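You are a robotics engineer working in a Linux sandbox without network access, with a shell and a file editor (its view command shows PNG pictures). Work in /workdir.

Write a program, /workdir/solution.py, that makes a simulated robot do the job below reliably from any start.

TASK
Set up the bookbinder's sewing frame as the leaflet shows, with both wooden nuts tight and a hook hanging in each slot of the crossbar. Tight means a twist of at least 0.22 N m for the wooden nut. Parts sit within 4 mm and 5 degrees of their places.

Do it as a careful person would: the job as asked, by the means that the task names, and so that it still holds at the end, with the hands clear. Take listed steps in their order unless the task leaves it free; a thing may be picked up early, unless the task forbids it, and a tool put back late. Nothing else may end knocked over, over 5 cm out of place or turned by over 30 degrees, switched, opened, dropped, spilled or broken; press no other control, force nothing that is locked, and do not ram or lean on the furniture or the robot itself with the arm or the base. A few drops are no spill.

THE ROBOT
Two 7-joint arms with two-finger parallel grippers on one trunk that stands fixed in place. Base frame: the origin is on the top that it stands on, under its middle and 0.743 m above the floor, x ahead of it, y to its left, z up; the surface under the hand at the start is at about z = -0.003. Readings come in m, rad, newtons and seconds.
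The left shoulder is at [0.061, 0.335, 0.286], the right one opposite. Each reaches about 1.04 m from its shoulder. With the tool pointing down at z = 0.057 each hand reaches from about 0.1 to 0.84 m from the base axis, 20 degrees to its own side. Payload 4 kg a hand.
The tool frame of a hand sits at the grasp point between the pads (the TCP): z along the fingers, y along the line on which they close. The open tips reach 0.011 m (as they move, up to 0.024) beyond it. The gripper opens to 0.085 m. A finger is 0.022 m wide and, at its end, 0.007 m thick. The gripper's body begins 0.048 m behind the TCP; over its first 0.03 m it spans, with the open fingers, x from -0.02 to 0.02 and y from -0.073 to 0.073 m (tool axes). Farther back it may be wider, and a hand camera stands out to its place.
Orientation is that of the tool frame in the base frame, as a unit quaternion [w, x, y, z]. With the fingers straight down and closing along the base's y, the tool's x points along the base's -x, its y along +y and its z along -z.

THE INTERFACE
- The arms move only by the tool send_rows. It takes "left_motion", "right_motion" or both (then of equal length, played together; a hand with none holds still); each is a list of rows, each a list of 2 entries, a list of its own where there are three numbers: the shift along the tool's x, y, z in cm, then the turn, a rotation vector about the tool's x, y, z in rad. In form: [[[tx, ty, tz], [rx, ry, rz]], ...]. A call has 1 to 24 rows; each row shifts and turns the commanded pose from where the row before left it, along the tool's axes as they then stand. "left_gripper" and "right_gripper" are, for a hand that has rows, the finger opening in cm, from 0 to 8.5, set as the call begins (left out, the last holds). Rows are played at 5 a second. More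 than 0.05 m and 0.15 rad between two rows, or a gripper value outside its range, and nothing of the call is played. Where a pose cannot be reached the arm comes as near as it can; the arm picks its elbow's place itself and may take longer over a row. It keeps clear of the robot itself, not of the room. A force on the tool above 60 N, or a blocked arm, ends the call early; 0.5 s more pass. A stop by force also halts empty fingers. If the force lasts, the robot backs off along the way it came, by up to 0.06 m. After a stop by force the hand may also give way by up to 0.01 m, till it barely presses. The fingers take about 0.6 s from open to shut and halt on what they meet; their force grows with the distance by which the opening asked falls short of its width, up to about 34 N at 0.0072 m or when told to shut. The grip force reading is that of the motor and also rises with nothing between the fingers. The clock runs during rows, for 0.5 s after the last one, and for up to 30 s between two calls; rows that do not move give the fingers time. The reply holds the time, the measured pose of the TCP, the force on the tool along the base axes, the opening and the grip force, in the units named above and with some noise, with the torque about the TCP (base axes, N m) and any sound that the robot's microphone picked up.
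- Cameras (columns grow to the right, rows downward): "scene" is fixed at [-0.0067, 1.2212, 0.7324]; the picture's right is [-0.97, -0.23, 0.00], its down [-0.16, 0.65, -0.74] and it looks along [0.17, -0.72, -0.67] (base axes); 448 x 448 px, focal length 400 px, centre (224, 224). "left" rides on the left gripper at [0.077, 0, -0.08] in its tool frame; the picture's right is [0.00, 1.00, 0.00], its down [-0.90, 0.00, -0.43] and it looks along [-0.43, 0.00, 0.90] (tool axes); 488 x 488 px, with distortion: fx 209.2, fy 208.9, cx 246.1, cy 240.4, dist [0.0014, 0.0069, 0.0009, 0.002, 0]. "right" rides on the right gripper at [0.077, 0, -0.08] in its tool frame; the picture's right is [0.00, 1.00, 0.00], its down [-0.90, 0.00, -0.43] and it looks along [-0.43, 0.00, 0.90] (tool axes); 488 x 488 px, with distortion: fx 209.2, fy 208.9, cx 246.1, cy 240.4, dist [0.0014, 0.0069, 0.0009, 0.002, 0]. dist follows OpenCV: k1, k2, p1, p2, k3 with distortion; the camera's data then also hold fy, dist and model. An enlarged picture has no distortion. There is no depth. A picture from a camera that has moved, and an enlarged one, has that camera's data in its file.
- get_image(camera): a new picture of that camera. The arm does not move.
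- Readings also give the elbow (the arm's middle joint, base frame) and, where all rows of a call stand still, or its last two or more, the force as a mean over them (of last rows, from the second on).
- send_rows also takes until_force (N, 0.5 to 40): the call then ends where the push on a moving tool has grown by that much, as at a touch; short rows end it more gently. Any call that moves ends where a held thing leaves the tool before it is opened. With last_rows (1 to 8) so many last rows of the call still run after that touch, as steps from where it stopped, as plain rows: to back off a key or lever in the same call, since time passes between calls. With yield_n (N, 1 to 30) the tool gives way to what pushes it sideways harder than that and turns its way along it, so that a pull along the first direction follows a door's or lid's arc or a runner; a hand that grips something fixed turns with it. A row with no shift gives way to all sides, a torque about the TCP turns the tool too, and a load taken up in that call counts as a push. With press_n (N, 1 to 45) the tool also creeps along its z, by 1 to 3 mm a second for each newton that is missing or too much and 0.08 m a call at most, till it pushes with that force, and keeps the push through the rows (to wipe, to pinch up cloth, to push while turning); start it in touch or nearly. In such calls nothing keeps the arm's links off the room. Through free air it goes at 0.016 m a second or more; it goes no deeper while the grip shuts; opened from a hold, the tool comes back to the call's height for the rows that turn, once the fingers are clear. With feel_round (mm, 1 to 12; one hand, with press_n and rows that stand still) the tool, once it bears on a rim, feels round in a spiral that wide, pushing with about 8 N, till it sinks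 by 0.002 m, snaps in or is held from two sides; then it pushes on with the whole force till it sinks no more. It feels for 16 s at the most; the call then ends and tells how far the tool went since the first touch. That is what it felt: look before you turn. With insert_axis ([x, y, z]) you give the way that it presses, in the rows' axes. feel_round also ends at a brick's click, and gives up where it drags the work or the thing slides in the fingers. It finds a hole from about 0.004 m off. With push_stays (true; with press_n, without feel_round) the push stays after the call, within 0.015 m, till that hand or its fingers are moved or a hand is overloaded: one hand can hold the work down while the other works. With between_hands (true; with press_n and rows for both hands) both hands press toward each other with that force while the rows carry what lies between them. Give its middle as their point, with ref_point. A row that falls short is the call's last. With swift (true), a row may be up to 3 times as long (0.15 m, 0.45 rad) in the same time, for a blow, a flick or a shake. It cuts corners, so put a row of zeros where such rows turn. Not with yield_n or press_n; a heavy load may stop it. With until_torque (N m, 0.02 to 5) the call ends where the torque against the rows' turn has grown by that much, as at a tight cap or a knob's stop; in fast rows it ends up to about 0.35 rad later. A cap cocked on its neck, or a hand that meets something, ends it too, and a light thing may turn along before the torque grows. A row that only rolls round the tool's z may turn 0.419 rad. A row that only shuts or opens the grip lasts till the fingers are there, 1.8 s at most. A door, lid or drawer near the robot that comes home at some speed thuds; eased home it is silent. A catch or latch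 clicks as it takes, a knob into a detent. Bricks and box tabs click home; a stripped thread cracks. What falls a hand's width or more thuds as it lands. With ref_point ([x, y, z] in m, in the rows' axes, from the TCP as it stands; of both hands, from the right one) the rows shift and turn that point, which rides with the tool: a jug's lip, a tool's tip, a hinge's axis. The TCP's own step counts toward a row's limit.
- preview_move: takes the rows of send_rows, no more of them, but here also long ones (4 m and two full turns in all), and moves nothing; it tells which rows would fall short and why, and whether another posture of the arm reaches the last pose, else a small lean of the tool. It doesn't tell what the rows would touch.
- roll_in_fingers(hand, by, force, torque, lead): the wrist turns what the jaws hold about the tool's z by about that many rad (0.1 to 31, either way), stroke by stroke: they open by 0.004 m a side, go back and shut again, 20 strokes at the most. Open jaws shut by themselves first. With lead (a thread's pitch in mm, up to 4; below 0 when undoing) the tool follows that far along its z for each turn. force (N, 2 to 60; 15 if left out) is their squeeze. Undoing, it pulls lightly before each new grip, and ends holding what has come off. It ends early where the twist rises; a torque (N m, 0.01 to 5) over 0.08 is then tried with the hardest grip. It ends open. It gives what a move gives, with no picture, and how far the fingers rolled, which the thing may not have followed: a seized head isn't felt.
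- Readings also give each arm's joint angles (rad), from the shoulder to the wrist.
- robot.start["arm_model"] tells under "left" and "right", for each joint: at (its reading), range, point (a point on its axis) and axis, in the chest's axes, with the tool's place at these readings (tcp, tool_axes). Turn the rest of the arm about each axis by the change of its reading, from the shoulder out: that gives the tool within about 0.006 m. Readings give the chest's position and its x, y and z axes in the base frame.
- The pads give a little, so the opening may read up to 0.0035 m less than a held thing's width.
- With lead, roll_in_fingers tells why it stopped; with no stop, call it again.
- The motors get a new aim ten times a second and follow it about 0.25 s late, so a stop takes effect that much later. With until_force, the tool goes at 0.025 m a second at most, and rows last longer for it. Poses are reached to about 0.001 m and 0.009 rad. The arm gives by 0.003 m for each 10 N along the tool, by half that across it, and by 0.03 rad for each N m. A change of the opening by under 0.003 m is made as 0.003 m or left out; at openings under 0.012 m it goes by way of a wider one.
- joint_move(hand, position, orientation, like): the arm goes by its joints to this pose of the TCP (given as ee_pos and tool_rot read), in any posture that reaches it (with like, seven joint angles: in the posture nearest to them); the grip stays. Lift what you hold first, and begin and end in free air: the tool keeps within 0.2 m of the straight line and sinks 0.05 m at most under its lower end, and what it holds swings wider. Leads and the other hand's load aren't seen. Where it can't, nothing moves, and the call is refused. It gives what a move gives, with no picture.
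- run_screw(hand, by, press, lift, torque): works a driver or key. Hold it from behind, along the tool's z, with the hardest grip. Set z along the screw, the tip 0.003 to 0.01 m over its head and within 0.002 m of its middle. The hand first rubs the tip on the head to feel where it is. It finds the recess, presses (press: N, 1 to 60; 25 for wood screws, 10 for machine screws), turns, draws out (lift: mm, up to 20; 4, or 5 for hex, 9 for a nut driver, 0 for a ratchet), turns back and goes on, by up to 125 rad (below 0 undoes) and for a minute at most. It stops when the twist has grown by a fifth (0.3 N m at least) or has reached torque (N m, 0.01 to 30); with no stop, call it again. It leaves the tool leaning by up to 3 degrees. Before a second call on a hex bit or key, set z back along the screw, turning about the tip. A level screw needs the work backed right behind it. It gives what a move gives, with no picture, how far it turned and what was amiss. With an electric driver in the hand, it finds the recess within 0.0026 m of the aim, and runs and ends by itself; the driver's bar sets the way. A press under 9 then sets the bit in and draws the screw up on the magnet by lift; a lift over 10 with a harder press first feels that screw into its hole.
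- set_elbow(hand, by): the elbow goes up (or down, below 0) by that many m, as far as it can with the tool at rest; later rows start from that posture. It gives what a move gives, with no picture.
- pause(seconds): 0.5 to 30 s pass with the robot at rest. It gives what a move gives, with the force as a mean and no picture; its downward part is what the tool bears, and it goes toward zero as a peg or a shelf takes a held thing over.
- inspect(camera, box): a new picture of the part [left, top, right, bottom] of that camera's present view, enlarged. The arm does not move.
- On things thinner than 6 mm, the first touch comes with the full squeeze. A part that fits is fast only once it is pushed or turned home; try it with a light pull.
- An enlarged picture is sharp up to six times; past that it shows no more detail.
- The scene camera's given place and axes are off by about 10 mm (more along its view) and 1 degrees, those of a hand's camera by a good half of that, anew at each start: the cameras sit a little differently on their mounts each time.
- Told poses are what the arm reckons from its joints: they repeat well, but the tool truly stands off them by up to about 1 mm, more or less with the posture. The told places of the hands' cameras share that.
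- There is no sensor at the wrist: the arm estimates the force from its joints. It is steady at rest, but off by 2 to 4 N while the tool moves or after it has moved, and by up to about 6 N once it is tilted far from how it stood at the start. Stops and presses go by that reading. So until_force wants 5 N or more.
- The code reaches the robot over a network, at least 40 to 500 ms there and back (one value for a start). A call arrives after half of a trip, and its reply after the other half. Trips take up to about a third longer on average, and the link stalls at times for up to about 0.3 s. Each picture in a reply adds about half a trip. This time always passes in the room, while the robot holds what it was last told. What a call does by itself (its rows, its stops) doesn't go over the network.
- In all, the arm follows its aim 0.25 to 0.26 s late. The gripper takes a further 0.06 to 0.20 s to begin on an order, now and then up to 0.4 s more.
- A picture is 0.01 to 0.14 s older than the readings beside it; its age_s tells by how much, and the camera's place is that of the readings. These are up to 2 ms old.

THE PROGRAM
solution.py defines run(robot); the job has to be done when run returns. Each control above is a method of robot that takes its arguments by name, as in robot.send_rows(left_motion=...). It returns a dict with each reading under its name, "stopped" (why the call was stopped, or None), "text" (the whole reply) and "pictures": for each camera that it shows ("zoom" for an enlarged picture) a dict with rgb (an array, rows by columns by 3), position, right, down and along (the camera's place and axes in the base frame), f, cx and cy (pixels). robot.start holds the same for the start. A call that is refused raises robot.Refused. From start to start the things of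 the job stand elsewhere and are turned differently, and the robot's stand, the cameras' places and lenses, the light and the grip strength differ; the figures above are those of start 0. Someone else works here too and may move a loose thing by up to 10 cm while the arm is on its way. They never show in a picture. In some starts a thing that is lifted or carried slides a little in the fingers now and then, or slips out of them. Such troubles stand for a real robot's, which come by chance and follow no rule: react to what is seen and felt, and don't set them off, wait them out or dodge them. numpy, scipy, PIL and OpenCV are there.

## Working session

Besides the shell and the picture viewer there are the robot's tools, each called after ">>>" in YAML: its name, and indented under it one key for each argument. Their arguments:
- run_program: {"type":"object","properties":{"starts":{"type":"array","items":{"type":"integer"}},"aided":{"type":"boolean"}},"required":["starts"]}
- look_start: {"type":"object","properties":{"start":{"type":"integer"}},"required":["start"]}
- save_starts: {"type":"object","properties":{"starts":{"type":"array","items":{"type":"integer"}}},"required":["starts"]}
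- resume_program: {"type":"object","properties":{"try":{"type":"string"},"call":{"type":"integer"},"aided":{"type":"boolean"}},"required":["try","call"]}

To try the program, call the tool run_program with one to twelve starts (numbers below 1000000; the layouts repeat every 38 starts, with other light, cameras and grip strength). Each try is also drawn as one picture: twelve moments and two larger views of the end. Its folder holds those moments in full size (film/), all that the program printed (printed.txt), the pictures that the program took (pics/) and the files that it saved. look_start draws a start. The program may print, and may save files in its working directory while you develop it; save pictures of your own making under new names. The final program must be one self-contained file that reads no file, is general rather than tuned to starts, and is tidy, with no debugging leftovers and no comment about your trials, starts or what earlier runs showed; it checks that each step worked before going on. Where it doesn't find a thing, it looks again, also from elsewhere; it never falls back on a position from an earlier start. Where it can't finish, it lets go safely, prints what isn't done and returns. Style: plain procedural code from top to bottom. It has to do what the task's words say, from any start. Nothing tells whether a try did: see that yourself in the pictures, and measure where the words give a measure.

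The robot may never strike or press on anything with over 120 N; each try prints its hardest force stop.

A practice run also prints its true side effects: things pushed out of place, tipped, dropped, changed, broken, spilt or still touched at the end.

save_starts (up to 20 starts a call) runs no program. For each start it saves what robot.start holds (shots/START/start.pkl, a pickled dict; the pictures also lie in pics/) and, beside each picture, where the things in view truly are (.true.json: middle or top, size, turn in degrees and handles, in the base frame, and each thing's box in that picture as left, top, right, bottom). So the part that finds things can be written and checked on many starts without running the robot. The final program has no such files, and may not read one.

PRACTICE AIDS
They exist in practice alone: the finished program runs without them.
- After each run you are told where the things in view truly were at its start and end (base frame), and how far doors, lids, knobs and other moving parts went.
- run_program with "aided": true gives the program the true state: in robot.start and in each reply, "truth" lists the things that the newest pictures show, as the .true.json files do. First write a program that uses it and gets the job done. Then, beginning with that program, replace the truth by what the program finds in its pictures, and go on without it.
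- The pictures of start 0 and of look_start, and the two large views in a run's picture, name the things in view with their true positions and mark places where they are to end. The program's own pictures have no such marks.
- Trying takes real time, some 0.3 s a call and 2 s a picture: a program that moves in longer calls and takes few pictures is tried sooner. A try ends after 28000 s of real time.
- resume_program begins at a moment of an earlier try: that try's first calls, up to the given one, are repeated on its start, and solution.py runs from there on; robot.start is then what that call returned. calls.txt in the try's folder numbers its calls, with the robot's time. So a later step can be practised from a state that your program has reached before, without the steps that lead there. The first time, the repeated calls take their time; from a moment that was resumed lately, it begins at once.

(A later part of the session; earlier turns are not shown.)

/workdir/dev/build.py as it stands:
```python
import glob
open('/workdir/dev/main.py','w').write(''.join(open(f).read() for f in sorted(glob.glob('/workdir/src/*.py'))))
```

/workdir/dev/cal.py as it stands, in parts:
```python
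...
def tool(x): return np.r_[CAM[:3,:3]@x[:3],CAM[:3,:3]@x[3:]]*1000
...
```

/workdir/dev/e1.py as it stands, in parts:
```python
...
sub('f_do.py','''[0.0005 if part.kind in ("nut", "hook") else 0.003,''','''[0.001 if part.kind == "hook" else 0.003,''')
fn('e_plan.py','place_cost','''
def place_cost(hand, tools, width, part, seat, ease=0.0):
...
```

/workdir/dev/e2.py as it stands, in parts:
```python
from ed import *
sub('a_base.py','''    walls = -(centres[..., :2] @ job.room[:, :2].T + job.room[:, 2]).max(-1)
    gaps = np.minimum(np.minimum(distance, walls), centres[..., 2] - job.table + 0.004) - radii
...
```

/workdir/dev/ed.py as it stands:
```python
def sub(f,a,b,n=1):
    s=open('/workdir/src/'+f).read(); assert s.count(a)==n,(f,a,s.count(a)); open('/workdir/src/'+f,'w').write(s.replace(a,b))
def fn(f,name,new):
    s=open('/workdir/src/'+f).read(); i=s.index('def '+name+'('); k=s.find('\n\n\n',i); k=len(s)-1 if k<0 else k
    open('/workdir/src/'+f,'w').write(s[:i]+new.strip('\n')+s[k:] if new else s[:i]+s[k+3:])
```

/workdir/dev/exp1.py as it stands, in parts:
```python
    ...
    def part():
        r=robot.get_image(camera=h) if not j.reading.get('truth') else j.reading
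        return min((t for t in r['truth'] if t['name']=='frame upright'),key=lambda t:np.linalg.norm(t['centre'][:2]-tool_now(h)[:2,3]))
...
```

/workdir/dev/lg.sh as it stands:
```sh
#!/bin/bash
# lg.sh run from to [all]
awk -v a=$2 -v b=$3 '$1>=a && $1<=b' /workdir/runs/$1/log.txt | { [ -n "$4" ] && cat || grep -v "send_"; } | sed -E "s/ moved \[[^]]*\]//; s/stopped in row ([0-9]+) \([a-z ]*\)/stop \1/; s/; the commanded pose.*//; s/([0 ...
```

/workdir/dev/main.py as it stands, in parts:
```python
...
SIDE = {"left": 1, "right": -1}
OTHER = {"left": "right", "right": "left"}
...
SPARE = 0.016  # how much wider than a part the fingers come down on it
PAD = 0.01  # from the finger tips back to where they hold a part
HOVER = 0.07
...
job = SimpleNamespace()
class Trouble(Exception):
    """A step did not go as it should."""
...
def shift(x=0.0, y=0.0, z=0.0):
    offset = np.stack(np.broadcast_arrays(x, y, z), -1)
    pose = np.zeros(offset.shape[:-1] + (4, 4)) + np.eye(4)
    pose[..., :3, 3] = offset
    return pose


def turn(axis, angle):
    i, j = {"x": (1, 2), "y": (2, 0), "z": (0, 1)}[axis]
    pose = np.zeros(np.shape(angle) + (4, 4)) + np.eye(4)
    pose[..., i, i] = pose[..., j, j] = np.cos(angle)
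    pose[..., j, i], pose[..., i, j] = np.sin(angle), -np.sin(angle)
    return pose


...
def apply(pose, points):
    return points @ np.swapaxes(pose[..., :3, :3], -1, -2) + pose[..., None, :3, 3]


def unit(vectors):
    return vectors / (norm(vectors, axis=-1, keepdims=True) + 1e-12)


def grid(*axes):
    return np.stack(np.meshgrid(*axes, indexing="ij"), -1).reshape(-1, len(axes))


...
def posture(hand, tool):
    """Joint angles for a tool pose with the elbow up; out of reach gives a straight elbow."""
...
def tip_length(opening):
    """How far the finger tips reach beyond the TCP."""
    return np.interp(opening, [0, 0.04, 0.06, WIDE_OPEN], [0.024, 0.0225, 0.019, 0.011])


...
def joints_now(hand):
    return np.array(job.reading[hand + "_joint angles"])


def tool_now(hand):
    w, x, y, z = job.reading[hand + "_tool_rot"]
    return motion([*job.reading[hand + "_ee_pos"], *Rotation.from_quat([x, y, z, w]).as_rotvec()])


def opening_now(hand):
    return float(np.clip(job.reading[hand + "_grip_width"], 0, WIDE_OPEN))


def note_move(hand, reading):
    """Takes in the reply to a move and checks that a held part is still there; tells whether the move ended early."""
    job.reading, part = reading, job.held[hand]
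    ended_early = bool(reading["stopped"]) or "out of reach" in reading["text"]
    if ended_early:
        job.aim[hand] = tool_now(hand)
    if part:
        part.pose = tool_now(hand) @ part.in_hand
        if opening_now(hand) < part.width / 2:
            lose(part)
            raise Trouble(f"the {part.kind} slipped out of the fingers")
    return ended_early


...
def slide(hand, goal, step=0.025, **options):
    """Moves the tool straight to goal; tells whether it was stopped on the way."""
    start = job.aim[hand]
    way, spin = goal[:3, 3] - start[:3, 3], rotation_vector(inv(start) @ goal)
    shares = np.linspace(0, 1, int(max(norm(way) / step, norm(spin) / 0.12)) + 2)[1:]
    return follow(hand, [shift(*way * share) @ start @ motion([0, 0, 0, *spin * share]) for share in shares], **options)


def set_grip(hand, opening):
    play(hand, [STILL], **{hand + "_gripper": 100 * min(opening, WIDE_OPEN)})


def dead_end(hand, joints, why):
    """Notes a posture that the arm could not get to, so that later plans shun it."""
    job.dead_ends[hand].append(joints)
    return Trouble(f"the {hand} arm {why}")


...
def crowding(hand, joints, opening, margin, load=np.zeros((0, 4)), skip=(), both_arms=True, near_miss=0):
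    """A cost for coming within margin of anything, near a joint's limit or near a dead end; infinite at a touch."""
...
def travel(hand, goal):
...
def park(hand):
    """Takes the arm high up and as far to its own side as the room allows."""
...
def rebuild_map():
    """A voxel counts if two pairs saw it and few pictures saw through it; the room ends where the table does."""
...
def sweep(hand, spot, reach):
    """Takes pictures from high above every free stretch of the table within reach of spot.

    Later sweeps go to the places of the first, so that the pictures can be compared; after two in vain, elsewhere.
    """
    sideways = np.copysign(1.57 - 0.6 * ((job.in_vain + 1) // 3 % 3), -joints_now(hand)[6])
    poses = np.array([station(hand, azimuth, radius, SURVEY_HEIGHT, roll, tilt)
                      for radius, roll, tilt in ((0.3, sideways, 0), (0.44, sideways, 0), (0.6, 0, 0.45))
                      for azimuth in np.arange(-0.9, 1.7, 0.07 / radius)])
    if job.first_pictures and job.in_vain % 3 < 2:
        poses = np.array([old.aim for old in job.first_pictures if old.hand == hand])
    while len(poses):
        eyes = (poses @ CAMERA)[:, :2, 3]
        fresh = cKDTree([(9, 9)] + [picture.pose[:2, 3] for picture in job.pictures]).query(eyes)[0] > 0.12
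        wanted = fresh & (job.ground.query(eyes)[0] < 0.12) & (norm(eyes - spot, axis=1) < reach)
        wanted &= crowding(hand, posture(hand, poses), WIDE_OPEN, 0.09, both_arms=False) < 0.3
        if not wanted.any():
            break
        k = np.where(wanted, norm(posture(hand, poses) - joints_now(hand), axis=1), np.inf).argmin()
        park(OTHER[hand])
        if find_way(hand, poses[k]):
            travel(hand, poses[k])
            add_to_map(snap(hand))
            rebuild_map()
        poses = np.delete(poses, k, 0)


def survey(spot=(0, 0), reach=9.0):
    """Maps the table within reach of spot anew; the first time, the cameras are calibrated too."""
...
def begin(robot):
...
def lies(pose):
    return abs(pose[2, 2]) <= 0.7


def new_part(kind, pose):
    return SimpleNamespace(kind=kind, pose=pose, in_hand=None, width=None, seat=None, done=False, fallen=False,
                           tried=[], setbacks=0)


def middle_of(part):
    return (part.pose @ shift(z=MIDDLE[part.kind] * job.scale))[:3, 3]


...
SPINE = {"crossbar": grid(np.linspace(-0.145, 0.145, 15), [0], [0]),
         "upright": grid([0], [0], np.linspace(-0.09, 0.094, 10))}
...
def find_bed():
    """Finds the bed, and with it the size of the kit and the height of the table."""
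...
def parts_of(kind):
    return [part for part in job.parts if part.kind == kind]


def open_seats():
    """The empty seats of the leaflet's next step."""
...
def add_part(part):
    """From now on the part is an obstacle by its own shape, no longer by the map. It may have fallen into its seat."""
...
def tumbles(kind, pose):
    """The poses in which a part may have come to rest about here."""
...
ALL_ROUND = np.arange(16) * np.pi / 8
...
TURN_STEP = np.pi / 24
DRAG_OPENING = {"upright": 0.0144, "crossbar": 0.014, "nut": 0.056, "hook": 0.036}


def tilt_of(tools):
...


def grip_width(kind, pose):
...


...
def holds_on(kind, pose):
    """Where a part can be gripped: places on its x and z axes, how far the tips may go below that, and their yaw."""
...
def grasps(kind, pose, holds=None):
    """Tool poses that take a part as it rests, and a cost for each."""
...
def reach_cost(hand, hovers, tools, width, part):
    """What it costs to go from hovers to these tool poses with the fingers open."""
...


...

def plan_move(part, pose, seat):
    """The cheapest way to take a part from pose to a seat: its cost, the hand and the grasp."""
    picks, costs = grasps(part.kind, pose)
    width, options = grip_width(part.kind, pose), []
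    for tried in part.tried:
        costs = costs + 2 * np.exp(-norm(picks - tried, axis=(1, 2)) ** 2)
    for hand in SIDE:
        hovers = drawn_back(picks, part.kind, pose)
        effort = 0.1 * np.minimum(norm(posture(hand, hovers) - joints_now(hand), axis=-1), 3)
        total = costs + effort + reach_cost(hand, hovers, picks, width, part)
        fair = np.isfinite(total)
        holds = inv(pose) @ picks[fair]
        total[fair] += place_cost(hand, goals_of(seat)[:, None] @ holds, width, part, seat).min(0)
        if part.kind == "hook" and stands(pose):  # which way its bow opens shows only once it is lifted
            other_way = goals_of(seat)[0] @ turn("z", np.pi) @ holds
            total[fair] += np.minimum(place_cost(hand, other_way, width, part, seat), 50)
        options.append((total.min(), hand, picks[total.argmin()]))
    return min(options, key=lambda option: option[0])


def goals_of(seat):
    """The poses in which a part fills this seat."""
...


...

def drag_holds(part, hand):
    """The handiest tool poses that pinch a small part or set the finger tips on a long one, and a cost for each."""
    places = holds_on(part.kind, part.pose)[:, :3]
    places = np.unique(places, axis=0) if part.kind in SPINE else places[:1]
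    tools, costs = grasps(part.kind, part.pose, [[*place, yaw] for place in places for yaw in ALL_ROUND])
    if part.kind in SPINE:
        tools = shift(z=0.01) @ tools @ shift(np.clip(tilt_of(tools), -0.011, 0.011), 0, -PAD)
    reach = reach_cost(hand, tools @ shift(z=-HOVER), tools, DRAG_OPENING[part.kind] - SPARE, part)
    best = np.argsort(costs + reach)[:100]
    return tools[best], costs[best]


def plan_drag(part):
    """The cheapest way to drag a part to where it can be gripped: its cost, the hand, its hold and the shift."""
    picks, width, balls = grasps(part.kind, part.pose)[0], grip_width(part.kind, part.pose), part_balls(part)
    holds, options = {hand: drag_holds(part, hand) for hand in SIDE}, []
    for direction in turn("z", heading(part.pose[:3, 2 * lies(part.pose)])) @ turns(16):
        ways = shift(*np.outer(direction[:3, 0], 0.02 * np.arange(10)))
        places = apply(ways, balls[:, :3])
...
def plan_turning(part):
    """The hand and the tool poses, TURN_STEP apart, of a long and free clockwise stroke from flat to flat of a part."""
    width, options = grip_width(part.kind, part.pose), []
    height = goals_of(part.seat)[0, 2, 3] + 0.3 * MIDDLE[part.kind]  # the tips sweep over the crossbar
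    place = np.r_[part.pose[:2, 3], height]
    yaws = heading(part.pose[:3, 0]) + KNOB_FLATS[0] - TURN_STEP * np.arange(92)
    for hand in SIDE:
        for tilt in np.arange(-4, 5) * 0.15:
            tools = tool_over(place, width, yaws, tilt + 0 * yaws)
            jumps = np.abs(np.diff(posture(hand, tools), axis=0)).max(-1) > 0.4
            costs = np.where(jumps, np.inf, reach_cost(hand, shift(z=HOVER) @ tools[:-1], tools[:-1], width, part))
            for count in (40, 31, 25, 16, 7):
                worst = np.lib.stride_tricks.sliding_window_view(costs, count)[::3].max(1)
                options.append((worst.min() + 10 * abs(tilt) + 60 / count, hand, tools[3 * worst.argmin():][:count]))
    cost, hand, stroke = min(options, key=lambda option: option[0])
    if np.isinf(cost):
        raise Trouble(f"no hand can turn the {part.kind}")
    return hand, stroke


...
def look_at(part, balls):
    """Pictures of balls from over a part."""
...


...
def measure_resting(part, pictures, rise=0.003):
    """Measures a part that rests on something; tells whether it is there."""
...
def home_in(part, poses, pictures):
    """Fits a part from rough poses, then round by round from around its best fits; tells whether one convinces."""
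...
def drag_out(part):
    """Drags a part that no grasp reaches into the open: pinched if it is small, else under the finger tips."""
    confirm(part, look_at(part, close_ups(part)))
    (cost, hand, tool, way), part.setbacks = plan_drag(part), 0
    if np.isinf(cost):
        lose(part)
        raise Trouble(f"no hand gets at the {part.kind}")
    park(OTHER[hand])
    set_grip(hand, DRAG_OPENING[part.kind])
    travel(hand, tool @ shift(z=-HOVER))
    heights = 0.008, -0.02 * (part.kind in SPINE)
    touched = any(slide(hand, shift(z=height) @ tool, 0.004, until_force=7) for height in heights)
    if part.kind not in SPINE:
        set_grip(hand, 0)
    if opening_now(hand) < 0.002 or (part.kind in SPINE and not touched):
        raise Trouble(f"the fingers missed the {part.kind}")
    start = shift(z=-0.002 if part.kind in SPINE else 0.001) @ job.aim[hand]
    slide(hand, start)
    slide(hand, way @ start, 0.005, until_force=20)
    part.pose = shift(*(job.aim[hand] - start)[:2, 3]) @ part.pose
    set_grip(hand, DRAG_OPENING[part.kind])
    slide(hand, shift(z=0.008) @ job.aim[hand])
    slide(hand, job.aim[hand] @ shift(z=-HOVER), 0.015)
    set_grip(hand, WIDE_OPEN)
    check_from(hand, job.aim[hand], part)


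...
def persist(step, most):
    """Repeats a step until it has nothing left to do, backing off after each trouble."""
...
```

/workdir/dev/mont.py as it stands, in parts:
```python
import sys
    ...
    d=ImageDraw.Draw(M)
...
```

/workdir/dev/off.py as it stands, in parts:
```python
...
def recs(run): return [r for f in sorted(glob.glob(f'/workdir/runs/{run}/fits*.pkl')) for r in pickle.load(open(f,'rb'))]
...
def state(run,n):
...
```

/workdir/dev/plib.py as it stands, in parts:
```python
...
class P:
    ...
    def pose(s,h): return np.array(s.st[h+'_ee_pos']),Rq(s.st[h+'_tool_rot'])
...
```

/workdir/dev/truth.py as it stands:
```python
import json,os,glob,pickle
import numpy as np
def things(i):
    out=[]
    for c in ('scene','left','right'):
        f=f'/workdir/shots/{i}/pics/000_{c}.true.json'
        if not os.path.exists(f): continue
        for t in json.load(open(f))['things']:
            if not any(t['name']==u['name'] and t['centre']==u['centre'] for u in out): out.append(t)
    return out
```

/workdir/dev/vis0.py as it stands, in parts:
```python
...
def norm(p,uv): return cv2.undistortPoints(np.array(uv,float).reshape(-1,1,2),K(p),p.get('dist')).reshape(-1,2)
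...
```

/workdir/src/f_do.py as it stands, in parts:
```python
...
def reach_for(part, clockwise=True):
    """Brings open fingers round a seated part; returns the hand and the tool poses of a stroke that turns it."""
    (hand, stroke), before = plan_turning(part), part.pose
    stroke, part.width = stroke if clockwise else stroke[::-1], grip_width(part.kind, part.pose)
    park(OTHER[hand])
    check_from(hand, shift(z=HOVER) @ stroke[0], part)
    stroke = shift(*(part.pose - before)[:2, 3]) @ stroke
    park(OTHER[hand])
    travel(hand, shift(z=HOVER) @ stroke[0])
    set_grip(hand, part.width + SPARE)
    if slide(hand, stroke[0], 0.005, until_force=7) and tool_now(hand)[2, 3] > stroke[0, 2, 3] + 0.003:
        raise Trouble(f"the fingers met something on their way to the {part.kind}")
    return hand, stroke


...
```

```bash
cd /workdir && grep -h "< plan_turning" runs/0[3-5]*/log.txt | awk '{print $6, "n", $8}' | sort | uniq -c | sort -rn | head -20; cat > /tmp/e.py <<'EOF'
import sys; sys.path.insert(0,'/workdir/dev')
from ed import *
sub('a_base.py','''    ended_early = bool(reading["stopped"]) or "out of reach" in reading["text"]
    if ended_early:
        job.aim[hand] = tool_now(hand)
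''','''    out_of_reach = "out of reach" in reading["text"]
    ended_early = out_of_reach or bool(reading["stopped"])
    if out_of_reach:
        job.dead_ends[hand].append(joints_now(hand))
    if ended_early:
        job.aim[hand] = tool_now(hand)
''')
sub('e_plan.py','''                worst = np.lib.stride_tricks.sliding_window_view(costs, count)[::3].max(1)
''','''                worst = 2 * np.lib.stride_tricks.sliding_window_view(costs, count)[::3].max(1)
''')
sub('e_plan.py','''    width, options = grip_width(part.kind, pose), []
    for tried in part.tried:
        costs = costs + 2 * np.exp(-norm(picks - tried, axis=(1, 2)) ** 2)
    for hand in SIDE:''','''    costs, width, options = costs + retry_cost(part, picks), grip_width(part.kind, pose), []
    for hand in SIDE:''')
sub('e_plan.py','''def plan_move(part, pose, seat):''','''def retry_cost(part, tools):
    """Counts against tool poses like those that were tried on the part before."""
    return sum(2 * np.exp(-norm(tools - tried, axis=(1, 2)) ** 2) for tried in part.tried)


def plan_move(part, pose, seat):''')
sub('e_plan.py','''"nut": 0.056, "hook": 0.036}
''','''"nut": 0.056, "hook": 0.032}
BY_THE_WIRE = grid([0], [-0.022, -0.04], [0.006], [0, np.pi])
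''')
fn('e_plan.py','drag_holds','''def drag_holds(part, hand):
    """The handiest tool poses that pinch a small part or set the finger tips on a long one, and a cost for each."""
    places, opening = holds_on(part.kind, part.pose)[:, :3], DRAG_OPENING[part.kind]
    places = np.unique(places, axis=0) if part.kind in SPINE else places[:1]
    holds = [[*place, yaw] for place in places for yaw in ALL_ROUND]
    if part.kind == "hook" and lies(part.pose):
        holds += list(BY_THE_WIRE)
    tools, costs = grasps(part.kind, part.pose, holds)
    if part.kind in SPINE:
        tools = shift(z=0.01) @ tools @ shift(np.clip(tilt_of(tools), -0.011, 0.011), 0, -PAD)
    else:  # the edges of the pads will do as well as their middle
        aside = 0.006 * unit(tools[:, :2, 0]).T
        tools, costs = np.vstack([tools, shift(*aside) @ tools, shift(*-aside) @ tools]), np.tile(costs, 3)
    grazing = crowding(hand, posture(hand, tools), opening, 0.006, skip=[part], both_arms=False)
    costs = costs + 10 * grazing + 3 * retry_cost(part, tools)
    best = np.argsort(costs + reach_cost(hand, tools @ shift(z=-HOVER), tools, opening - SPARE, part))[:100]
    return tools[best], costs[best]
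''')
sub('f_do.py','''    park(OTHER[hand])
    set_grip(hand, DRAG_OPENING[part.kind])
    travel(hand, tool @ shift(z=-HOVER))''','''    part.tried.append(tool)
    park(OTHER[hand])
    set_grip(hand, DRAG_OPENING[part.kind])
    travel(hand, tool @ shift(z=-HOVER))''')
sub('f_do.py','''    if part.kind not in SPINE:
        set_grip(hand, 0)
    if opening_now(hand) < 0.002 or (part.kind in SPINE and not touched):
        raise Trouble(f"the fingers missed the {part.kind}")
''','''    if not (touched if part.kind in SPINE else tool_now(hand)[2, 3] < tool[2, 3] + 0.012):
        raise Trouble(f"the fingers missed the {part.kind}")
    if part.kind not in SPINE:
        set_grip(hand, 0)
''')
EOF
python /tmp/e.py && python dev/build.py && awk 'length>120' dev/main.py; grep -n "def begin" -A22 src/b_see.py; ls runs/058_start217/pics | sort -n | awk 'NR%150==0' | tr '\n' ' '; cat runs/058_start217/pics/1126_zoom.json | head -c 600; grep -c . runs/058_start217/calls.txt; awk '$2>=1500 && $2<=2330' runs/058_start217/calls.txt | awk '{printf "%s:%d:%s ",$1,$2,substr($4,1,1)}'
```

```text
    194 -0 n 40
      3 -9 n 7
      3 -0 n 16
      2 -17 n 16
      1 -9 n 16
      1 -0 n 31
245:def begin(robot):
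246-    job.robot, job.reading = robot, robot.start
247-    job.aim = {hand: tool_now(hand) for hand in SIDE}
248-    job.mount = {hand: np.eye(4) for hand in SIDE}
249-    job.held = {hand: None for hand in SIDE}
250-    job.parts, job.pictures, job.votes, job.erased = [], [], [], [np.zeros((0, 3))]
251-    job.table, job.scale, job.in_vain, job.random = 0.0, 1.0, 0, np.random.default_rng(0)
252-    job.bed, job.bed_missed, job.doubts, job.lost_at = None, False, [], None
253-    job.parked = {hand: False for hand in SIDE}
254-    job.dead_ends = {hand: [] for hand in SIDE}
255-    job.first_pictures, job.first_places = [], np.zeros((0, 4))
256-    around = turn("z", np.arange(8) * np.pi / 4)[:, :2, 0]
257-    job.known_free = np.vstack([job.aim[hand][:2, 3] + 0.15 * around for hand in SIDE]
258-                               + [SHOULDER[hand][:2] + [-0.15, 0] + 0.3 * around for hand in SIDE])
187_zoom.png 523_zoom.png 858_right.png 1086_right.png 1272_right.png 1446_right.png 1618_right.png 1786_right.png 1974_right.png 2148_right.png 2329_left.png {"position": [0.4, -0.2519, 0.1935], "right": [-0.8995, 0.4369, -0.0025], "down": [0.3931, 0.8116, 0.4321], "along": [0.1908, 0.3877, -0.9019], "f": 1018.2, "cx": 269.1, "cy": 416.7, "age_s": 0.033}2258
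652:1500:p 653:1500:g 654:1501:i 655:1504:j 656:1505:s 657:1509:s 658:1511:s 659:1519:s 660:1524:s 661:1525:s 662:1527:s 663:1532:s 664:1534:s 665:1536:s 666:1537:s 667:1538:s 668:1539:s 669:1541:s 670:1542:s 671:1543:s 672:1544:s 673:1546:s 674:1547:s 675:1549:s 676:1551:s 677:1552:s 678:1554:s 679:1555:s 680:1557:s 681:1559:s 682:1561:s 683:1562:s 684:1563:s 685:1565:s 686:1566:s 687:1567:s 688:1568:s 689:1570:s 690:1571:s 691:1572:s 692:1573:s 693:1575:s 694:1576:s 695:1577:s 696:1579:s 697:1580:s 698:1582:s 699:1584:s 700:1585:s 701:1586:s 702:1587:s 703:1589:s 704:1590:s 705:1591:s 706:1592:s 707:1593:s 708:1595:s 709:1596:s 710:1597:s 711:1598:s 712:1600:s 713:1601:s 714:1602:s 715:1604:s 716:1606:s 717:1611:j 718:1613:p 719:1613:g 720:1614:i 721:1616:s 722:1617:p 723:1618:g 724:1618:i 725:1625:j 726:1626:p 727:1627:g 728:1627:i 729:1629:s 730:1631:p 731:1631:g 732:1632:i 733:1634:s 734:1638:s 735:1639:p 736:1640:g 737:1641:i 738:1643:s 739:1645:s 740:1652:j 741:1657:j 742:1659:j 743:1661:p 744:1661:g 745:1662:i 746:1663:i 747:1664:s 748:1666:p 749:1666:g 750:1667:i 751:1668:i 752:1682:j 753:1683:p 754:1684:g 755:1685:i 756:1685:i 757:1687:s 758:1689:p 759:1689:g 760:1690:i 761:1691:i 762:1695:s 763:1696:s 764:1698:s 765:1699:s 766:1700:s 767:1705:s 768:1707:s 769:1708:s 770:1710:s 771:1712:s 772:1714:j 773:1716:p 774:1716:g 775:1717:i 776:1718:i 777:1719:s 778:1721:p 779:1721:g 780:1722:i 781:1723:i 782:1732:j 783:1734:p 784:1734:g 785:1735:i 786:1737:s 787:1738:p 788:1739:g 789:1740:i 790:1746:j 791:1748:p 792:1748:g 793:1749:i 794:1751:s 795:1752:p 796:1753:g 797:1754:i 798:1756:s 799:1760:s 800:1762:p 801:1762:g 802:1763:i 803:1765:s 804:1768:s 805:1781:j 806:1783:p 807:1783:g 808:1784:i 809:1785:i 810:1787:s 811:1788:p 812:1788:g 813:1789:i 814:1790:i 815:1804:j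 816:1806:p 817:1806:g 818:1807:i 819:1808:i 820:1810:s 821:1811:p 822:1812:g 823:1813:i 824:1814:i 825:1818:s 826:1819:s 827:1820:s 828:1822:s 829:1823:s 830:1828:s 831:1829:s 832:1831:s 833:1833:s 834:1835:s 835:1838:j 836:1839:p 837:1840:g 838:1841:i 839:1841:i 840:1843:s 841:1845:p 842:1845:g 843:1846:i 844:1847:i 845:1851:j 846:1855:j 847:1858:j 848:1862:j 849:1864:p 850:1864:g 851:1865:i 852:1867:s 853:1869:p 854:1869:g 855:1870:i 856:1876:j 857:1880:j 858:1883:j 859:1885:p 860:1885:g 861:1886:i 862:1888:s 863:1889:p 864:1890:g 865:1891:i 866:1893:s 867:1897:s 868:1899:p 869:1899:g 870:1900:i 871:1902:s 872:1905:s 873:1912:j 874:1913:s 875:1915:s 876:1916:s 877:1917:s 878:1919:s 879:1924:j 880:1925:g 881:1929:j 882:1930:g 883:1934:j 884:1935:g 885:1941:j 886:1941:g 887:1949:j 888:1949:g 889:1954:j 890:1955:g 891:1961:j 892:1962:g 893:1971:j 894:1978:j 895:1978:g 896:1983:j 897:1985:j 898:1990:j 899:1990:g 900:1998:j 901:1998:g 902:2004:j 903:2005:g 904:2016:j 905:2016:g 906:2051:j 907:2052:p 908:2053:g 909:2053:i 910:2056:s 911:2058:p 912:2058:g 913:2059:i 914:2080:j 915:2084:j 916:2093:j 917:2102:j 918:2104:j 919:2105:p 920:2106:g 921:2106:i 922:2108:s 923:2110:p 924:2110:g 925:2111:i 926:2114:s 927:2118:s 928:2119:s 929:2120:s 930:2122:s 931:2124:s 932:2140:j 933:2141:j 934:2143:p 935:2144:g 936:2144:i 937:2146:s 938:2148:p 939:2148:g 940:2149:i 941:2152:s 942:2156:s 943:2157:s 944:2159:s 945:2161:s 946:2162:s 947:2179:j 948:2180:p 949:2181:g 950:2181:i 951:2183:s 952:2185:p 953:2185:g 954:2186:i 955:2189:s 956:2193:s 957:2195:p 958:2195:g 959:2196:i 960:2198:s 961:2200:s 962:2201:s 963:2202:s 964:2204:s 965:2206:s 966:2228:j 967:2230:p 968:2230:g 969:2231:i 970:2233:s 971:2234:p 972:2235:g 973:2236:i 974:2251:s 975:2269:j 976:2271:j 977:2275:s 978:2277:s 979:2278:s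 980:2279:s 981:2281:s 982:2283:s 983:2285:s 984:2292:j 985:2309:j 986:2310:p 987:2311:g 988:2311:i 989:2313:s 990:2315:p 991:2315:g 992:2316:i 
```

```bash
cd /workdir; sed -n '/^def survey/,/^def begin/p' src/b_see.py; cat > dev/adopt.py <<'EOF'
"""Dev: takes over a half-built frame in a resumed unaided try."""
import numpy as np
def adopt(M,robot,L,seated,loose=(),undone=()):
    j=M.job; M.begin(robot)
    for h in M.SIDE:
        if j.aim[h][2,3]<.4: M.slide(h,M.shift(z=.42-j.aim[h][2,3])@j.aim[h])
        M.set_grip(h,M.WIDE_OPEN)
    M.survey(); M.find_bed()
    while M.open_seats():
        seats=[s for s in M.open_seats() if s.kind!='hook' or any(np.linalg.norm(M.goals_of(s)[0][:2,3]-p)<.02 for p in seated)]
        if not seats: break
        p=M.new_part(seats[0].kind,M.goals_of(seats[0])[0]); M.add_part(p); p.done=True
        if p.kind=='nut' and any(np.linalg.norm(p.pose[:2,3]-q)<.02 for q in undone): p.done=False; p.pose=M.shift(z=.01)@p.pose
    for kind,xy in loose:
        p=M.new_part(kind,M.shift(*xy,j.table+.003)); pics=M.look_at(p,[[*M.middle_of(p),.055]])
        L('adopt',M.home_in(p,M.tumbles(kind,p.pose),pics),M.measure_resting(p,pics,.006)); M.add_part(p)
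EOF
cat > solution.py <<'EOF'
import sys; sys.path.insert(0,'/workdir/dev')
import main as M, wrap, adopt
def run(robot):
    def body(spy,L,*a):
        adopt.adopt(M,spy,L,[(.248,-.083),(.366,-.048)],[('hook',(.406,-.203))])
        M.parts_of('hook')[-1].setbacks=3
        M.persist(M.next_step,12); M.persist(M.clear_hands,3)
    wrap.go(robot,M,max_trouble=4,body=body)
EOF
```

```text
def survey(spot=(0, 0), reach=9.0):
    """Maps the table within reach of spot anew; the first time, the cameras are calibrated too."""
    if job.first_pictures:
        job.votes, job.pictures = [np.round(job.cloud / VOXEL).astype(np.int16)] * 4, []
        job.erased = [np.zeros((0, 3))] + [part_balls(part)[:, :3] for part in job.parts]
    else:
        for hand in SIDE:
            slide(hand, shift(z=SURVEY_HEIGHT - job.aim[hand][2, 3]) @ job.aim[hand], 0.04)
        for hand in SIDE:
            first_look(hand)
    for hand in sorted(SIDE, key=lambda hand: norm(job.aim[hand][:2, 3] - spot)) if job.first_pictures else SIDE:
        sweep(hand, spot, reach)
    job.in_vain, job.first_pictures = job.in_vain + 1, job.first_pictures or job.pictures


def begin(robot):
```

>>> resume_program:
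  try: "058_start217"
  call: 1084
  aided: true

```text
start 217: the program ran to its end; ended at 3004 s after 113 calls; force stops 0; side effects: none; picture: runs/061_start217/film.png
truly, at the start (base frame, m): sewing frame bed middle [0.32, -0.113, 0.014], turned 16.0 degrees; frame upright middle [0.351, 0.243, 0.102], turned 83.0 degrees; frame upright middle [0.071, 0.075, 0.102], turned -174.0 degrees; crossbar middle [0.305, 0.061, 0.007], turned -167.0 degrees; tape hook middle [0.371, -0.381, 0.053], turned -80.0 degrees; tape hook middle [0.381, -0.435, 0.053], turned -80.0 degrees; tape hook middle [0.39, -0.488, 0.053], turned -80.0 degrees; wooden nut middle [0.201, 0.183, 0.01], turned -160.0 degrees; wooden nut middle [0.119, 0.146, 0.01], turned -106.0 degrees; hook stand middle [0.381, -0.435, 0.035], turned -80.0 degrees; leaflet middle [0.634, -0.005, 0.124], turned -85.0 degrees; letter o type middle [0.414, -0.58, 0.014], turned -83.0 degrees; letter a type middle [0.365, -0.586, 0.014], turned -83.0 degrees; letter p type middle [0.419, -0.623, 0.014], turned -83.0 degrees; letter e type middle [0.371, -0.629, 0.014], turned -83.0 degrees; letter r type middle [0.425, -0.666, 0.014], turned -83.0 degrees
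truly, at the end (base frame, m): sewing frame bed middle [0.32, -0.112, 0.014], turned 16.0 degrees; frame upright middle [0.434, -0.028, 0.11], turned -165.0 degrees; crossbar middle [0.306, -0.065, 0.189], turned -163.0 degrees; tape hook middle [0.421, -0.212, 0.004], turned -26.0 degrees; wooden nut middle [0.179, -0.103, 0.211], turned 114.0 degrees; wooden nut middle [0.434, -0.028, 0.211], turned 88.0 degrees
  adopt.adopt(M,spy,L,[(.248,-.083),(.366,-.048)],[('hook',(.406,-.203))])
    ~~~~~~~~~~~^^^^^^^^^^^^^^^^^^^^^^^^^^^^^^^^^^^^^^^^^^^^^^^^^^^^^^^^^^^^^
  File "/workdir/dev/adopt.py", line 8, in adopt
    M.survey(); M.find_bed()
                ~~~~~~~~~~^^
  File "/workdir/dev/main.py", line 1048, in find_bed
    raise Trouble("the bed is not to be seen")
main.Trouble: the bed is not to be seen
```

```bash
cd /workdir; python - <<'EOF'
s=open('dev/adopt.py').read()
s=s.replace("def adopt(M,robot,L,seated","def adopt(M,robot,L,truth,seated").replace("M.survey(); M.find_bed()","""M.survey(); t=[t for t in truth['all'] if t['name']=='sewing frame bed'][0]; j.scale=t['size'][0]/.34
    j.bed=M.new_part('bed',M.shift(*t['centre'])@M.turn('z',np.radians(t['yaw']))@M.shift(0,.049*j.scale,.017*j.scale)); j.table=j.bed.pose[2,3]-M.BED_HEIGHT*j.scale; M.rebuild_map()""")
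open('dev/adopt.py','w').write(s)
s=open('solution.py').read().replace("body(spy,L,*a)","body(spy,L,truth,*a)").replace("spy,L,[","spy,L,truth,[")
open('solution.py','w').write(s)
EOF
```

```text
(no output)
```

>>> resume_program:
  try: "058_start217"
  call: 1084
  aided: true

```text
start 217: the program ran to its end; ended at 3633 s after 365 calls; force stops 0; side effects: none; picture: runs/062_start217/film.png
truly, at the start (base frame, m): sewing frame bed middle [0.32, -0.113, 0.014], turned 16.0 degrees; frame upright middle [0.351, 0.243, 0.102], turned 83.0 degrees; frame upright middle [0.071, 0.075, 0.102], turned -174.0 degrees; crossbar middle [0.305, 0.061, 0.007], turned -167.0 degrees; tape hook middle [0.371, -0.381, 0.053], turned -80.0 degrees; tape hook middle [0.381, -0.435, 0.053], turned -80.0 degrees; tape hook middle [0.39, -0.488, 0.053], turned -80.0 degrees; wooden nut middle [0.201, 0.183, 0.01], turned -160.0 degrees; wooden nut middle [0.119, 0.146, 0.01], turned -106.0 degrees; hook stand middle [0.381, -0.435, 0.035], turned -80.0 degrees; leaflet middle [0.634, -0.005, 0.124], turned -85.0 degrees; letter o type middle [0.414, -0.58, 0.014], turned -83.0 degrees; letter a type middle [0.365, -0.586, 0.014], turned -83.0 degrees; letter p type middle [0.419, -0.623, 0.014], turned -83.0 degrees; letter e type middle [0.371, -0.629, 0.014], turned -83.0 degrees; letter r type middle [0.425, -0.666, 0.014], turned -83.0 degrees
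truly, at the end (base frame, m): sewing frame bed middle [0.32, -0.112, 0.014], turned 16.0 degrees; frame upright middle [0.434, -0.028, 0.11], turned -165.0 degrees; crossbar middle [0.306, -0.065, 0.189], turned -163.0 degrees; tape hook middle [0.306, -0.066, 0.179], turned 16.0 degrees; tape hook middle [0.248, -0.083, 0.179], turned 15.0 degrees; tape hook middle [0.366, -0.048, 0.179], turned 16.0 degrees; wooden nut middle [0.179, -0.103, 0.211], turned 114.0 degrees; wooden nut middle [0.434, -0.028, 0.211], turned 88.0 degrees
Trouble: the hook is not where it was put
```

```bash
cd /workdir; bash dev/lg.sh 062_start217 0 9999 | tail -70
```

```text
2688.5 > survey
2994.0 > look_at hook 
2994.0 NUT 1 88 -165 0.211
3023.6 rest hook sup 0.81 at [ 421. -212. 3.] err [-0.3 0.1 -0.8] yaw 0.1 tilt 80.2/82
3023.6 adopt True True
3023.6 > spare_seat hook hook
3023.6 > drag_out hook
3023.6 > look_at hook 
3054.0 rest hook sup 0.82 at [ 420. -212. 4.] err [-0.6 0. -0.4] yaw 0.4 tilt 81.7/82
3054.0 > plan_drag hook
3054.0 < plan_drag 5.6 right tilt -9 way [ -2.5 -39.9]
3108.0 rest hook sup 0.25 at [ 407. -226. 3.] err [-17.8 -11.6 -1.2] yaw 31.2 tilt 81.4/82
3108.0 > look_at hook 
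3127.3 rest hook sup 0.35 at [ 405. -226. 1.] err [-20. -11.6 -3.1] yaw -17.4 tilt 81.6/82
3127.3 !! drag_out the hook is not where it was put state 0
3135.2 > seek hook
3135.2 > survey 
3141.4 NUT 0 114 105 0.211
3257.2 suspect 0 hook 42 at [ 424. -214. 7.] err [-1. -0. 3.2] yaw 88.5 tilt 90.0/82
3257.2 suspect 0 hook 42 at [ 453. -213. -20.] err [ 28.1 1.5 -23.8] yaw 23.1 tilt 0.0/82
3257.2 suspect 0 hook 42 at [ 400. -219. -20.] err [-24.9 -4.5 -24. ] yaw -35.6 tilt 0.0/82
3257.2 > look_at hook 
3299.0 rest hook sup 0.82 at [ 426. -213. 4.] err [0.7 0.6 0.3] yaw -1.7 tilt 84.1/82
3299.0 > spare_seat hook hook
3299.0 > pick_up hook hook
3350.1 rest hook sup 0.77 at [ 425. -215. 4.] err [-0. -0.6 0.4] yaw 0.2 tilt 81.5/82
3359.9 rest hook sup 0.83 at [ 425. -215. 5.] err [ 0.1 -0.9 0.5] yaw -1.9 tilt 81.9/82
3366.4 < pick_up right tilt 52
3366.4 > put_down right hook
3385.5 held hook sup 0.77 at [ 510. -256. 68.] err [1.9 1.2 2.6] yaw -0.3 tilt 90.0/88
3400.6 < lower short 1.6
3415.1 rest hook sup 0.82 at [ 513. -255. 7.] err [ 0.5 0.2 -0.3] yaw -2.1 tilt 89.5/90
3415.1 > pick_up hook hook
3434.5 rest hook sup 0.89 at [ 511. -255. 8.] err [-0.7 -0.1 0.5] yaw 9.3 tilt 91.9/90
3444.5 rest hook sup 0.89 at [ 512. -255. 7.] err [-0.3 -0.3 -0.3] yaw 0.5 tilt 89.9/90
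3451.2 < pick_up right tilt 52
3451.2 > put_down right hook
3467.1 held hook sup 0.85 at [309. -65. 282.] err [ 2.2 -0.3 -0. ] yaw 1.2 tilt 4.7/2
3467.1 base crossbar sup 0.71 at [306. -66. 189.] err [-0. -0.8 -0.3] yaw -0.3 tilt 0.0/0
3485.2 < lower short 3.1
3501.0 base crossbar sup 0.59 at [306. -66. 189.] err [-0. -0.9 -0.3] yaw -0.3 tilt 0.0/0
3501.0 rest hook sup 0.91 at [304. -66. 179.] err [-0.2 -0.6 0.4] yaw 1.7 tilt 0.0/0
3501.0 > set_true hook
3520.7 rest hook sup 0.81 at [304. -65. 179.] err [-0.1 0.1 0.4] yaw 1.7 tilt 0.0/0
3520.7 side hook sup 1.00 at [304. -65. 179.] err [-0.1 0.1 0.4] yaw 0.7 tilt 0.0/0
3520.7 > reach_for hook
3520.7 < plan_turning left tilt -0 n 40
3549.2 base crossbar sup 0.86 at [306. -66. 186.] err [-0.1 -1. -2.6] yaw -0.2 tilt 0.0/0
3549.2 rest hook sup 0.89 at [304. -65. 178.] err [-0.1 -0.5 -1.2] yaw 0.8 tilt 0.0/0
3586.5 base crossbar sup 0.76 at [307. -65. 186.] err [ 0.6 0.1 -2.6] yaw -0.2 tilt 0.0/0
3586.5 rest hook sup 0.79 at [306. -67. 179.] err [-0.1 -0.6 -0.2] yaw 0.8 tilt 0.0/0
3586.5 > set_true hook
3601.1 rest hook sup 0.78 at [306. -67. 179.] err [-0.3 -0.7 -0.3] yaw 0.8 tilt 0.0/0
3601.1 side hook sup 1.00 at [306. -67. 179.] err [-0.3 -0.7 -0.3] yaw -0.2 tilt 0.0/0
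3601.1 > look_at crossbar 
3621.3 rest nut sup 0.57 at [ 178. -103. 210.] err [-0.6 -0.3 -1.4] yaw -0.2 tilt 0.0/0
3621.3 rest nut sup 0.79 at [433. -27. 210.] err [-0.7 0.6 -1.3] yaw -0.2 tilt 0.0/0
3621.3 rest hook sup 0.78 at [247. -84. 181.] err [-0.7 -1. 1.8] yaw 1.8 tilt 0.0/0
3621.3 rest hook sup 0.83 at [364. -48. 180.] err [-2. -0.2 1.2] yaw 0.8 tilt 0.0/0
3621.3 rest hook sup 0.84 at [307. -66. 178.] err [ 0.7 -0.1 -1.4] yaw -0.2 tilt 0.0/0
3633.1 FINAL u[-0. -1.7 0.6] y-1.0 t0 u[-0.3 0.1 0.6] y-1.0 t0 c[-0.5 -0.2 0.6] y1.0 t0 n[-0. -1.7 0.4] y-0.0 t0 n[-0.3 0.1 0.4] y-0.0 t0 h[-0.8 -1.2 0.3] y0.0 t0 h[ 0.9 
3633.1 end; real 851 s, cpu 271 s, 399 MB
```

```bash
cd /workdir && cp dev/main.py solution.py; bash dev/lg.sh 062_start217 3054 3110 a; cat > dev/t19.py <<'EOF'
from off import *
run='062_start217'
r=min((r for r in recs(run) if r['kind']=='hook' and r['pictures']),key=lambda r:abs(r['pictures'][-1][2]['time']-3054))
state(run,0); part=M.new_part('hook',r['after']); part.fallen=True; j.parts.append(part)
c,h,T,way=M.plan_drag(part); tip=T@M.shift(z=M.tip_length(.02))
print(c,h,'tool',T[:3,3],'tip in hook',(np.linalg.inv(part.pose)@tip)[:3,3],'tip z',tip[2,3]-j.table,'table',j.table,'y.axis',T[:3,1]@part.pose[:3,2],'axis z',M.apply(part.pose,np.array([[0,0,0],[0,0,-.022],[0,0,-.04]]))[:,2]-j.table)
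EOF
cd dev; python t19.py
```

```text
3054.0 rest hook sup 0.82 at [ 420. -212. 4.] err [-0.6 0. -0.4] yaw 0.4 tilt 81.7/82
3054.0 > plan_drag hook
3054.0 < plan_drag 5.6 right tilt -9 way [ -2.5 -39.9]
3071.3 send_ r {'right_gripper': 3.2} p [0.4339, -0.1852, 0.1151] F [3.1, 0.4, 0.0] M [0.02, 0.35, -0.16] w 0.0328 
3086.6 send_ r {'until_force': 7} p [0.4094, -0.2345, 0.0299] F [1.2, 2.2, 0.2] M [-0.23, 0.18, 0.04] w 0.0328 
3088.1 send_ r {'until_force': 7} p [0.4098, -0.2345, 0.0226] F [0.5, 2.5, 1.5] M [-0.21, 0.05, 0.19] w 0.0328 
3089.7 send_ r {'right_gripper': 0} p [0.4099, -0.2337, 0.0234] F [0.3, 3.1, 4.2] M [-0.18, 0.15, 0.04] w 0.0185 
3092.6 send_ r {'until_force': 20} p [0.4084, -0.2472, 0.0228] F [1.3, 2.6, 0.7] M [-0.17, 0.16, -0.03] w 0.0 stop 4: the held thing left the tool
3094.2 send_ r {'right_gripper': 3.2} p [0.4083, -0.247, 0.023] F [1.1, 2.2, 0.7] M [-0.1, 0.15, -0.05] w 0.032 
3099.2 send_ r {'right_gripper': 8.5} p [0.4132, -0.2384, 0.0996] F [0.3, 0.1, -1.8] M [-0.08, 0.12, -0.21] w 0.0852 
3108.0 rest hook sup 0.25 at [ 407. -226. 3.] err [-17.8 -11.6 -1.2] yaw 31.2 tilt 81.4/82
3108.0 > look_at hook 
5.637192111429353 right tool [ 0.4098 -0.2337  0.0224] tip in hook [ 0.      0.0002 -0.047 ] tip z 0.002149831803510846 table -0.0027500000000000024 y.axis -3.067139102108365e-16 axis z [0.0091 0.0059 0.0033]
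```

```bash
cd /workdir && cat > /tmp/e.py <<'EOF'
import sys; sys.path.insert(0,'/workdir/dev')
from ed import *
sub('e_plan.py','BY_THE_WIRE = grid([0], [-0.022, -0.04], [0.006], [0, np.pi])','BY_THE_SHANK = grid([0], [-0.02], [0.0075], [0, np.pi])')
sub('e_plan.py','list(BY_THE_WIRE)','list(BY_THE_SHANK)')
sub('f_do.py','''stroke[0, 2, 3] + 0.003:
        raise Trouble(f"the fingers met something on their way to the {part.kind}")''','''stroke[0, 2, 3] + 0.003:
        raise dead_end(hand, joints_now(hand), f"met something on its way to the {part.kind}")''')
EOF
python /tmp/e.py && cd dev && python t19.py && grep -h -B3 "> plan_drag" ../runs/055_start207/log.txt ../runs/056_start208/log.txt | grep -E "rest|plan_drag" | cut -c1-60; grep -h "state" ../runs/055_start207/log.txt ../runs/056_start208/log.txt | cut -c1-90; ls ../runs/055_start207/state* ../runs/056_start208/state*; grep -h "< plan_drag" ../runs/055_start207/log.txt ../runs/056_start208/log.txt
```

```text
6.156225069360268 right tool [ 0.4158 -0.2215  0.0246] tip in hook [ 0.      0.0007 -0.0229] tip z 0.005123116088240457 table -0.0027500000000000024 y.axis -3.067139102108365e-16 axis z [0.0091 0.0059 0.0033]
 627.3 rest crossbar sup 0.92 moved [-1.4  0.1  0.8] at [315
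 627.3 > plan_drag crossbar
2337.4 rest hook sup 0.74 moved [-0.5 -2.  -2.4] at [393. 37
2337.4 > plan_drag hook
 697.6 !! drag_out the crossbar is not where it was put state 0
2403.7 !! pick_up the fingers met something on their way to the hook state 0
2416.1 !! pick_up the hook is not where it was state 1
2592.8 !! seek one hook is not to be seen state 2
2869.3 !! seek one hook is not to be seen state 3
3175.4 !! seek one hook is not to be seen state 4
3220.2 !! pick_up the hook is not where it was state 5
3383.8 !! seek one hook is not to be seen state 6
3709.5 !! pick_up the hook is not where it was state 7
3896.4 !! seek one hook is not to be seen state 8
4196.5 !! seek one hook is not to be seen state 9
../runs/055_start207/state0.pkl
../runs/055_start207/state1.pkl
../runs/056_start208/state0.pkl
../runs/056_start208/state1.pkl
../runs/056_start208/state10.pkl
../runs/056_start208/state2.pkl
../runs/056_start208/state3.pkl
../runs/056_start208/state4.pkl
../runs/056_start208/state5.pkl
../runs/056_start208/state6.pkl
../runs/056_start208/state7.pkl
../runs/056_start208/state8.pkl
../runs/056_start208/state9.pkl
 627.3 < plan_drag 3.7 right tilt 26 way [-1.6 60. ]
2337.4 < plan_drag 12.0 left tilt -52 way [31.4 24.7]
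```

```bash
cd /workdir/dev && python t15.py 055_start207:0:crossbar:627.3 056_start208:0:hook:2337.4; cd .. && python dev/build.py && cp dev/main.py solution.py && awk 'length>120' solution.py; diff dev/good_058.py solution.py
```

```text
055_start207 crossbar scale 1.07 in bed [[0.0, 0.0, 1.0], [0.0, 0.07, -0.035]]
  left grasps 0 inf holds 100 1.5
  right grasps 0 inf holds 100 1.6
  spare None
  drag (2.9736396161732817, 'left') tilt -0.90 way in bed [0.0002 0.06   0.    ] tool y in bed [ 0.9224 -0.3863  0.    ] 33 s
056_start208 hook scale 0.93 in bed [[-0.735, 0.665, 0.133], [-0.013, -0.003, 0.006]]
  left grasps 0 inf holds 1 52.2
  right grasps 0 inf holds 0 inf
  spare None
  drag (inf, 'left') tilt -0.75 way in bed [0. 0. 0.] tool y in bed [0.9034 0.4289 0.    ] 14 s
185c185,188
<     ended_early = bool(reading["stopped"]) or "out of reach" in reading["text"]
---
>     out_of_reach = "out of reach" in reading["text"]
>     ended_early = out_of_reach or bool(reading["stopped"])
>     if out_of_reach:
>         job.dead_ends[hand].append(joints_now(hand))
1165c1168,1169
< DRAG_OPENING = {"upright": 0.0144, "crossbar": 0.014, "nut": 0.056, "hook": 0.036}
---
> DRAG_OPENING = {"upright": 0.0144, "crossbar": 0.014, "nut": 0.056, "hook": 0.032}
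> BY_THE_SHANK = grid([0], [-0.02], [0.0075], [0, np.pi])
1235a1240,1244
> def retry_cost(part, tools):
>     """Counts against tool poses like those that were tried on the part before."""
>     return sum(2 * np.exp(-norm(tools - tried, axis=(1, 2)) ** 2) for tried in part.tried)
> 
> 
1239,1241c1248
<     width, options = grip_width(part.kind, pose), []
<     for tried in part.tried:
<         costs = costs + 2 * np.exp(-norm(picks - tried, axis=(1, 2)) ** 2)
---
>     costs, width, options = costs + retry_cost(part, picks), grip_width(part.kind, pose), []
1306c1313
<     places = holds_on(part.kind, part.pose)[:, :3]
---
>     places, opening = holds_on(part.kind, part.pose)[:, :3], DRAG_OPENING[part.kind]
1308c1315,1318
<     tools, costs = grasps(part.kind, part.pose, [[*place, yaw] for place in places for yaw in ALL_ROUND])
---
>     holds = [[*place, yaw] for place in places for yaw in ALL_ROUND]
>     if part.kind == "hook" and lies(part.pose):
>         holds += list(BY_THE_SHANK)
>     tools, costs = grasps(part.kind, part.pose, holds)
1311,1312c1321,1326
<     reach = reach_cost(hand, tools @ shift(z=-HOVER), tools, DRAG_OPENING[part.kind] - SPARE, part)
<     best = np.argsort(costs + reach)[:100]
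---
>     else:  # the edges of the pads will do as well as their middle
>         aside = 0.006 * unit(tools[:, :2, 0]).T
>         tools, costs = np.vstack([tools, shift(*aside) @ tools, shift(*-aside) @ tools]), np.tile(costs, 3)
>     grazing = crowding(hand, posture(hand, tools), opening, 0.006, skip=[part], both_arms=False)
>     costs = costs + 10 * grazing + 3 * retry_cost(part, tools)
>     best = np.argsort(costs + reach_cost(hand, tools @ shift(z=-HOVER), tools, opening - SPARE, part))[:100]
1348c1362
<                 worst = np.lib.stride_tricks.sliding_window_view(costs, count)[::3].max(1)
---
>                 worst = 2 * np.lib.stride_tricks.sliding_window_view(costs, count)[::3].max(1)
1720a1735
>     part.tried.append(tool)
1725a1741,1742
>     if not (touched if part.kind in SPINE else tool_now(hand)[2, 3] < tool[2, 3] + 0.012):
>         raise Trouble(f"the fingers missed the {part.kind}")
1728,1729d1744
<     if opening_now(hand) < 0.002 or (part.kind in SPINE and not touched):
<         raise Trouble(f"the fingers missed the {part.kind}")
1783c1798
<         raise Trouble(f"the fingers met something on their way to the {part.kind}")
---
>         raise dead_end(hand, joints_now(hand), f"met something on its way to the {part.kind}")
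```

```bash
cd /workdir && cat > /tmp/e.py <<'EOF'
import sys; sys.path.insert(0,'/workdir/dev')
from ed import *
sub('e_plan.py','''        tools, costs = np.vstack([tools, shift(*aside) @ tools, shift(*-aside) @ tools]), np.tile(costs, 3)
    grazing = crowding(hand, posture(hand, tools), opening, 0.006, skip=[part], both_arms=False)
    costs = costs + 10 * grazing + 3 * retry_cost(part, tools)
''','''        tools = np.vstack([tools, shift(*aside) @ tools, shift(*-aside) @ tools])
        grazing = crowding(hand, posture(hand, tools), opening, 0.006, skip=[part], both_arms=False)
        costs = np.tile(costs, 3) + 10 * grazing
    costs = costs + 3 * retry_cost(part, tools)
''')
EOF
python /tmp/e.py; cd dev; sed 's/^from off import \*/from off import *\nexec(open("good_058.py").read().replace("job = SimpleNamespace()",""),vars(M))/' t15.py > t15old.py; python t15old.py 055_start207:0:crossbar:627.3 056_start208:0:hook:2337.4 > /tmp/old.txt & sleep 3; python t15.py 055_start207:0:crossbar:627.3 056_start208:0:hook:2337.4; wait; echo OLD; cat /tmp/old.txt; python t15.py 051_start208:8:hook:2300 | tail -5
```

```text
055_start207 crossbar scale 1.07 in bed [[0.0, 0.0, 1.0], [0.0, 0.07, -0.035]]
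  left grasps 0 inf holds 100 1.5
  right grasps 0 inf holds 100 1.5
  spare None
  drag (2.9671274471323983, 'left') tilt -0.90 way in bed [0.0002 0.06   0.    ] tool y in bed [ 0.9224 -0.3863  0.    ] 32 s
056_start208 hook scale 0.93 in bed [[-0.735, 0.665, 0.133], [-0.013, -0.003, 0.006]]
  left grasps 0 inf holds 1 52.2
  right grasps 0 inf holds 0 inf
  spare None
  drag (inf, 'left') tilt -0.75 way in bed [0. 0. 0.] tool y in bed [0.9034 0.4289 0.    ] 14 s
OLD
055_start207 crossbar scale 1.07 in bed [[0.0, 0.0, 1.0], [0.0, 0.07, -0.035]]
  left grasps 0 inf holds 100 1.5
  right grasps 0 inf holds 100 1.5
  spare None
  drag (2.9671274471323983, 'left') tilt -0.90 way in bed [0.0002 0.06   0.    ] tool y in bed [ 0.9224 -0.3863  0.    ] 32 s
056_start208 hook scale 0.93 in bed [[-0.735, 0.665, 0.133], [-0.013, -0.003, 0.006]]
  left grasps 0 inf holds 1 7.7
  right grasps 0 inf holds 0 inf
  spare None
  drag (inf, 'left') tilt -0.75 way in bed [0. 0. 0.] tool y in bed [0.9034 0.4289 0.    ] 14 s
051_start208 hook scale 0.93 in bed [[-0.812, 0.557, 0.178], [0.164, 0.052, -0.023]]
  left grasps 0 inf holds 6 37.4
  right grasps 0 inf holds 6 39.8
  spare None
  drag (39.13284104947799, 'left') tilt 0.90 way in bed [ 0.099  -0.0679  0.    ] tool y in bed [0.5657 0.8246 0.    ] 13 s
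```

```bash
cd /workdir && python dev/build.py && cp dev/main.py solution.py && cp solution.py dev/good_063.py && awk 'length>120' solution.py; python -c "import solution"
```

```text
(no output)
```

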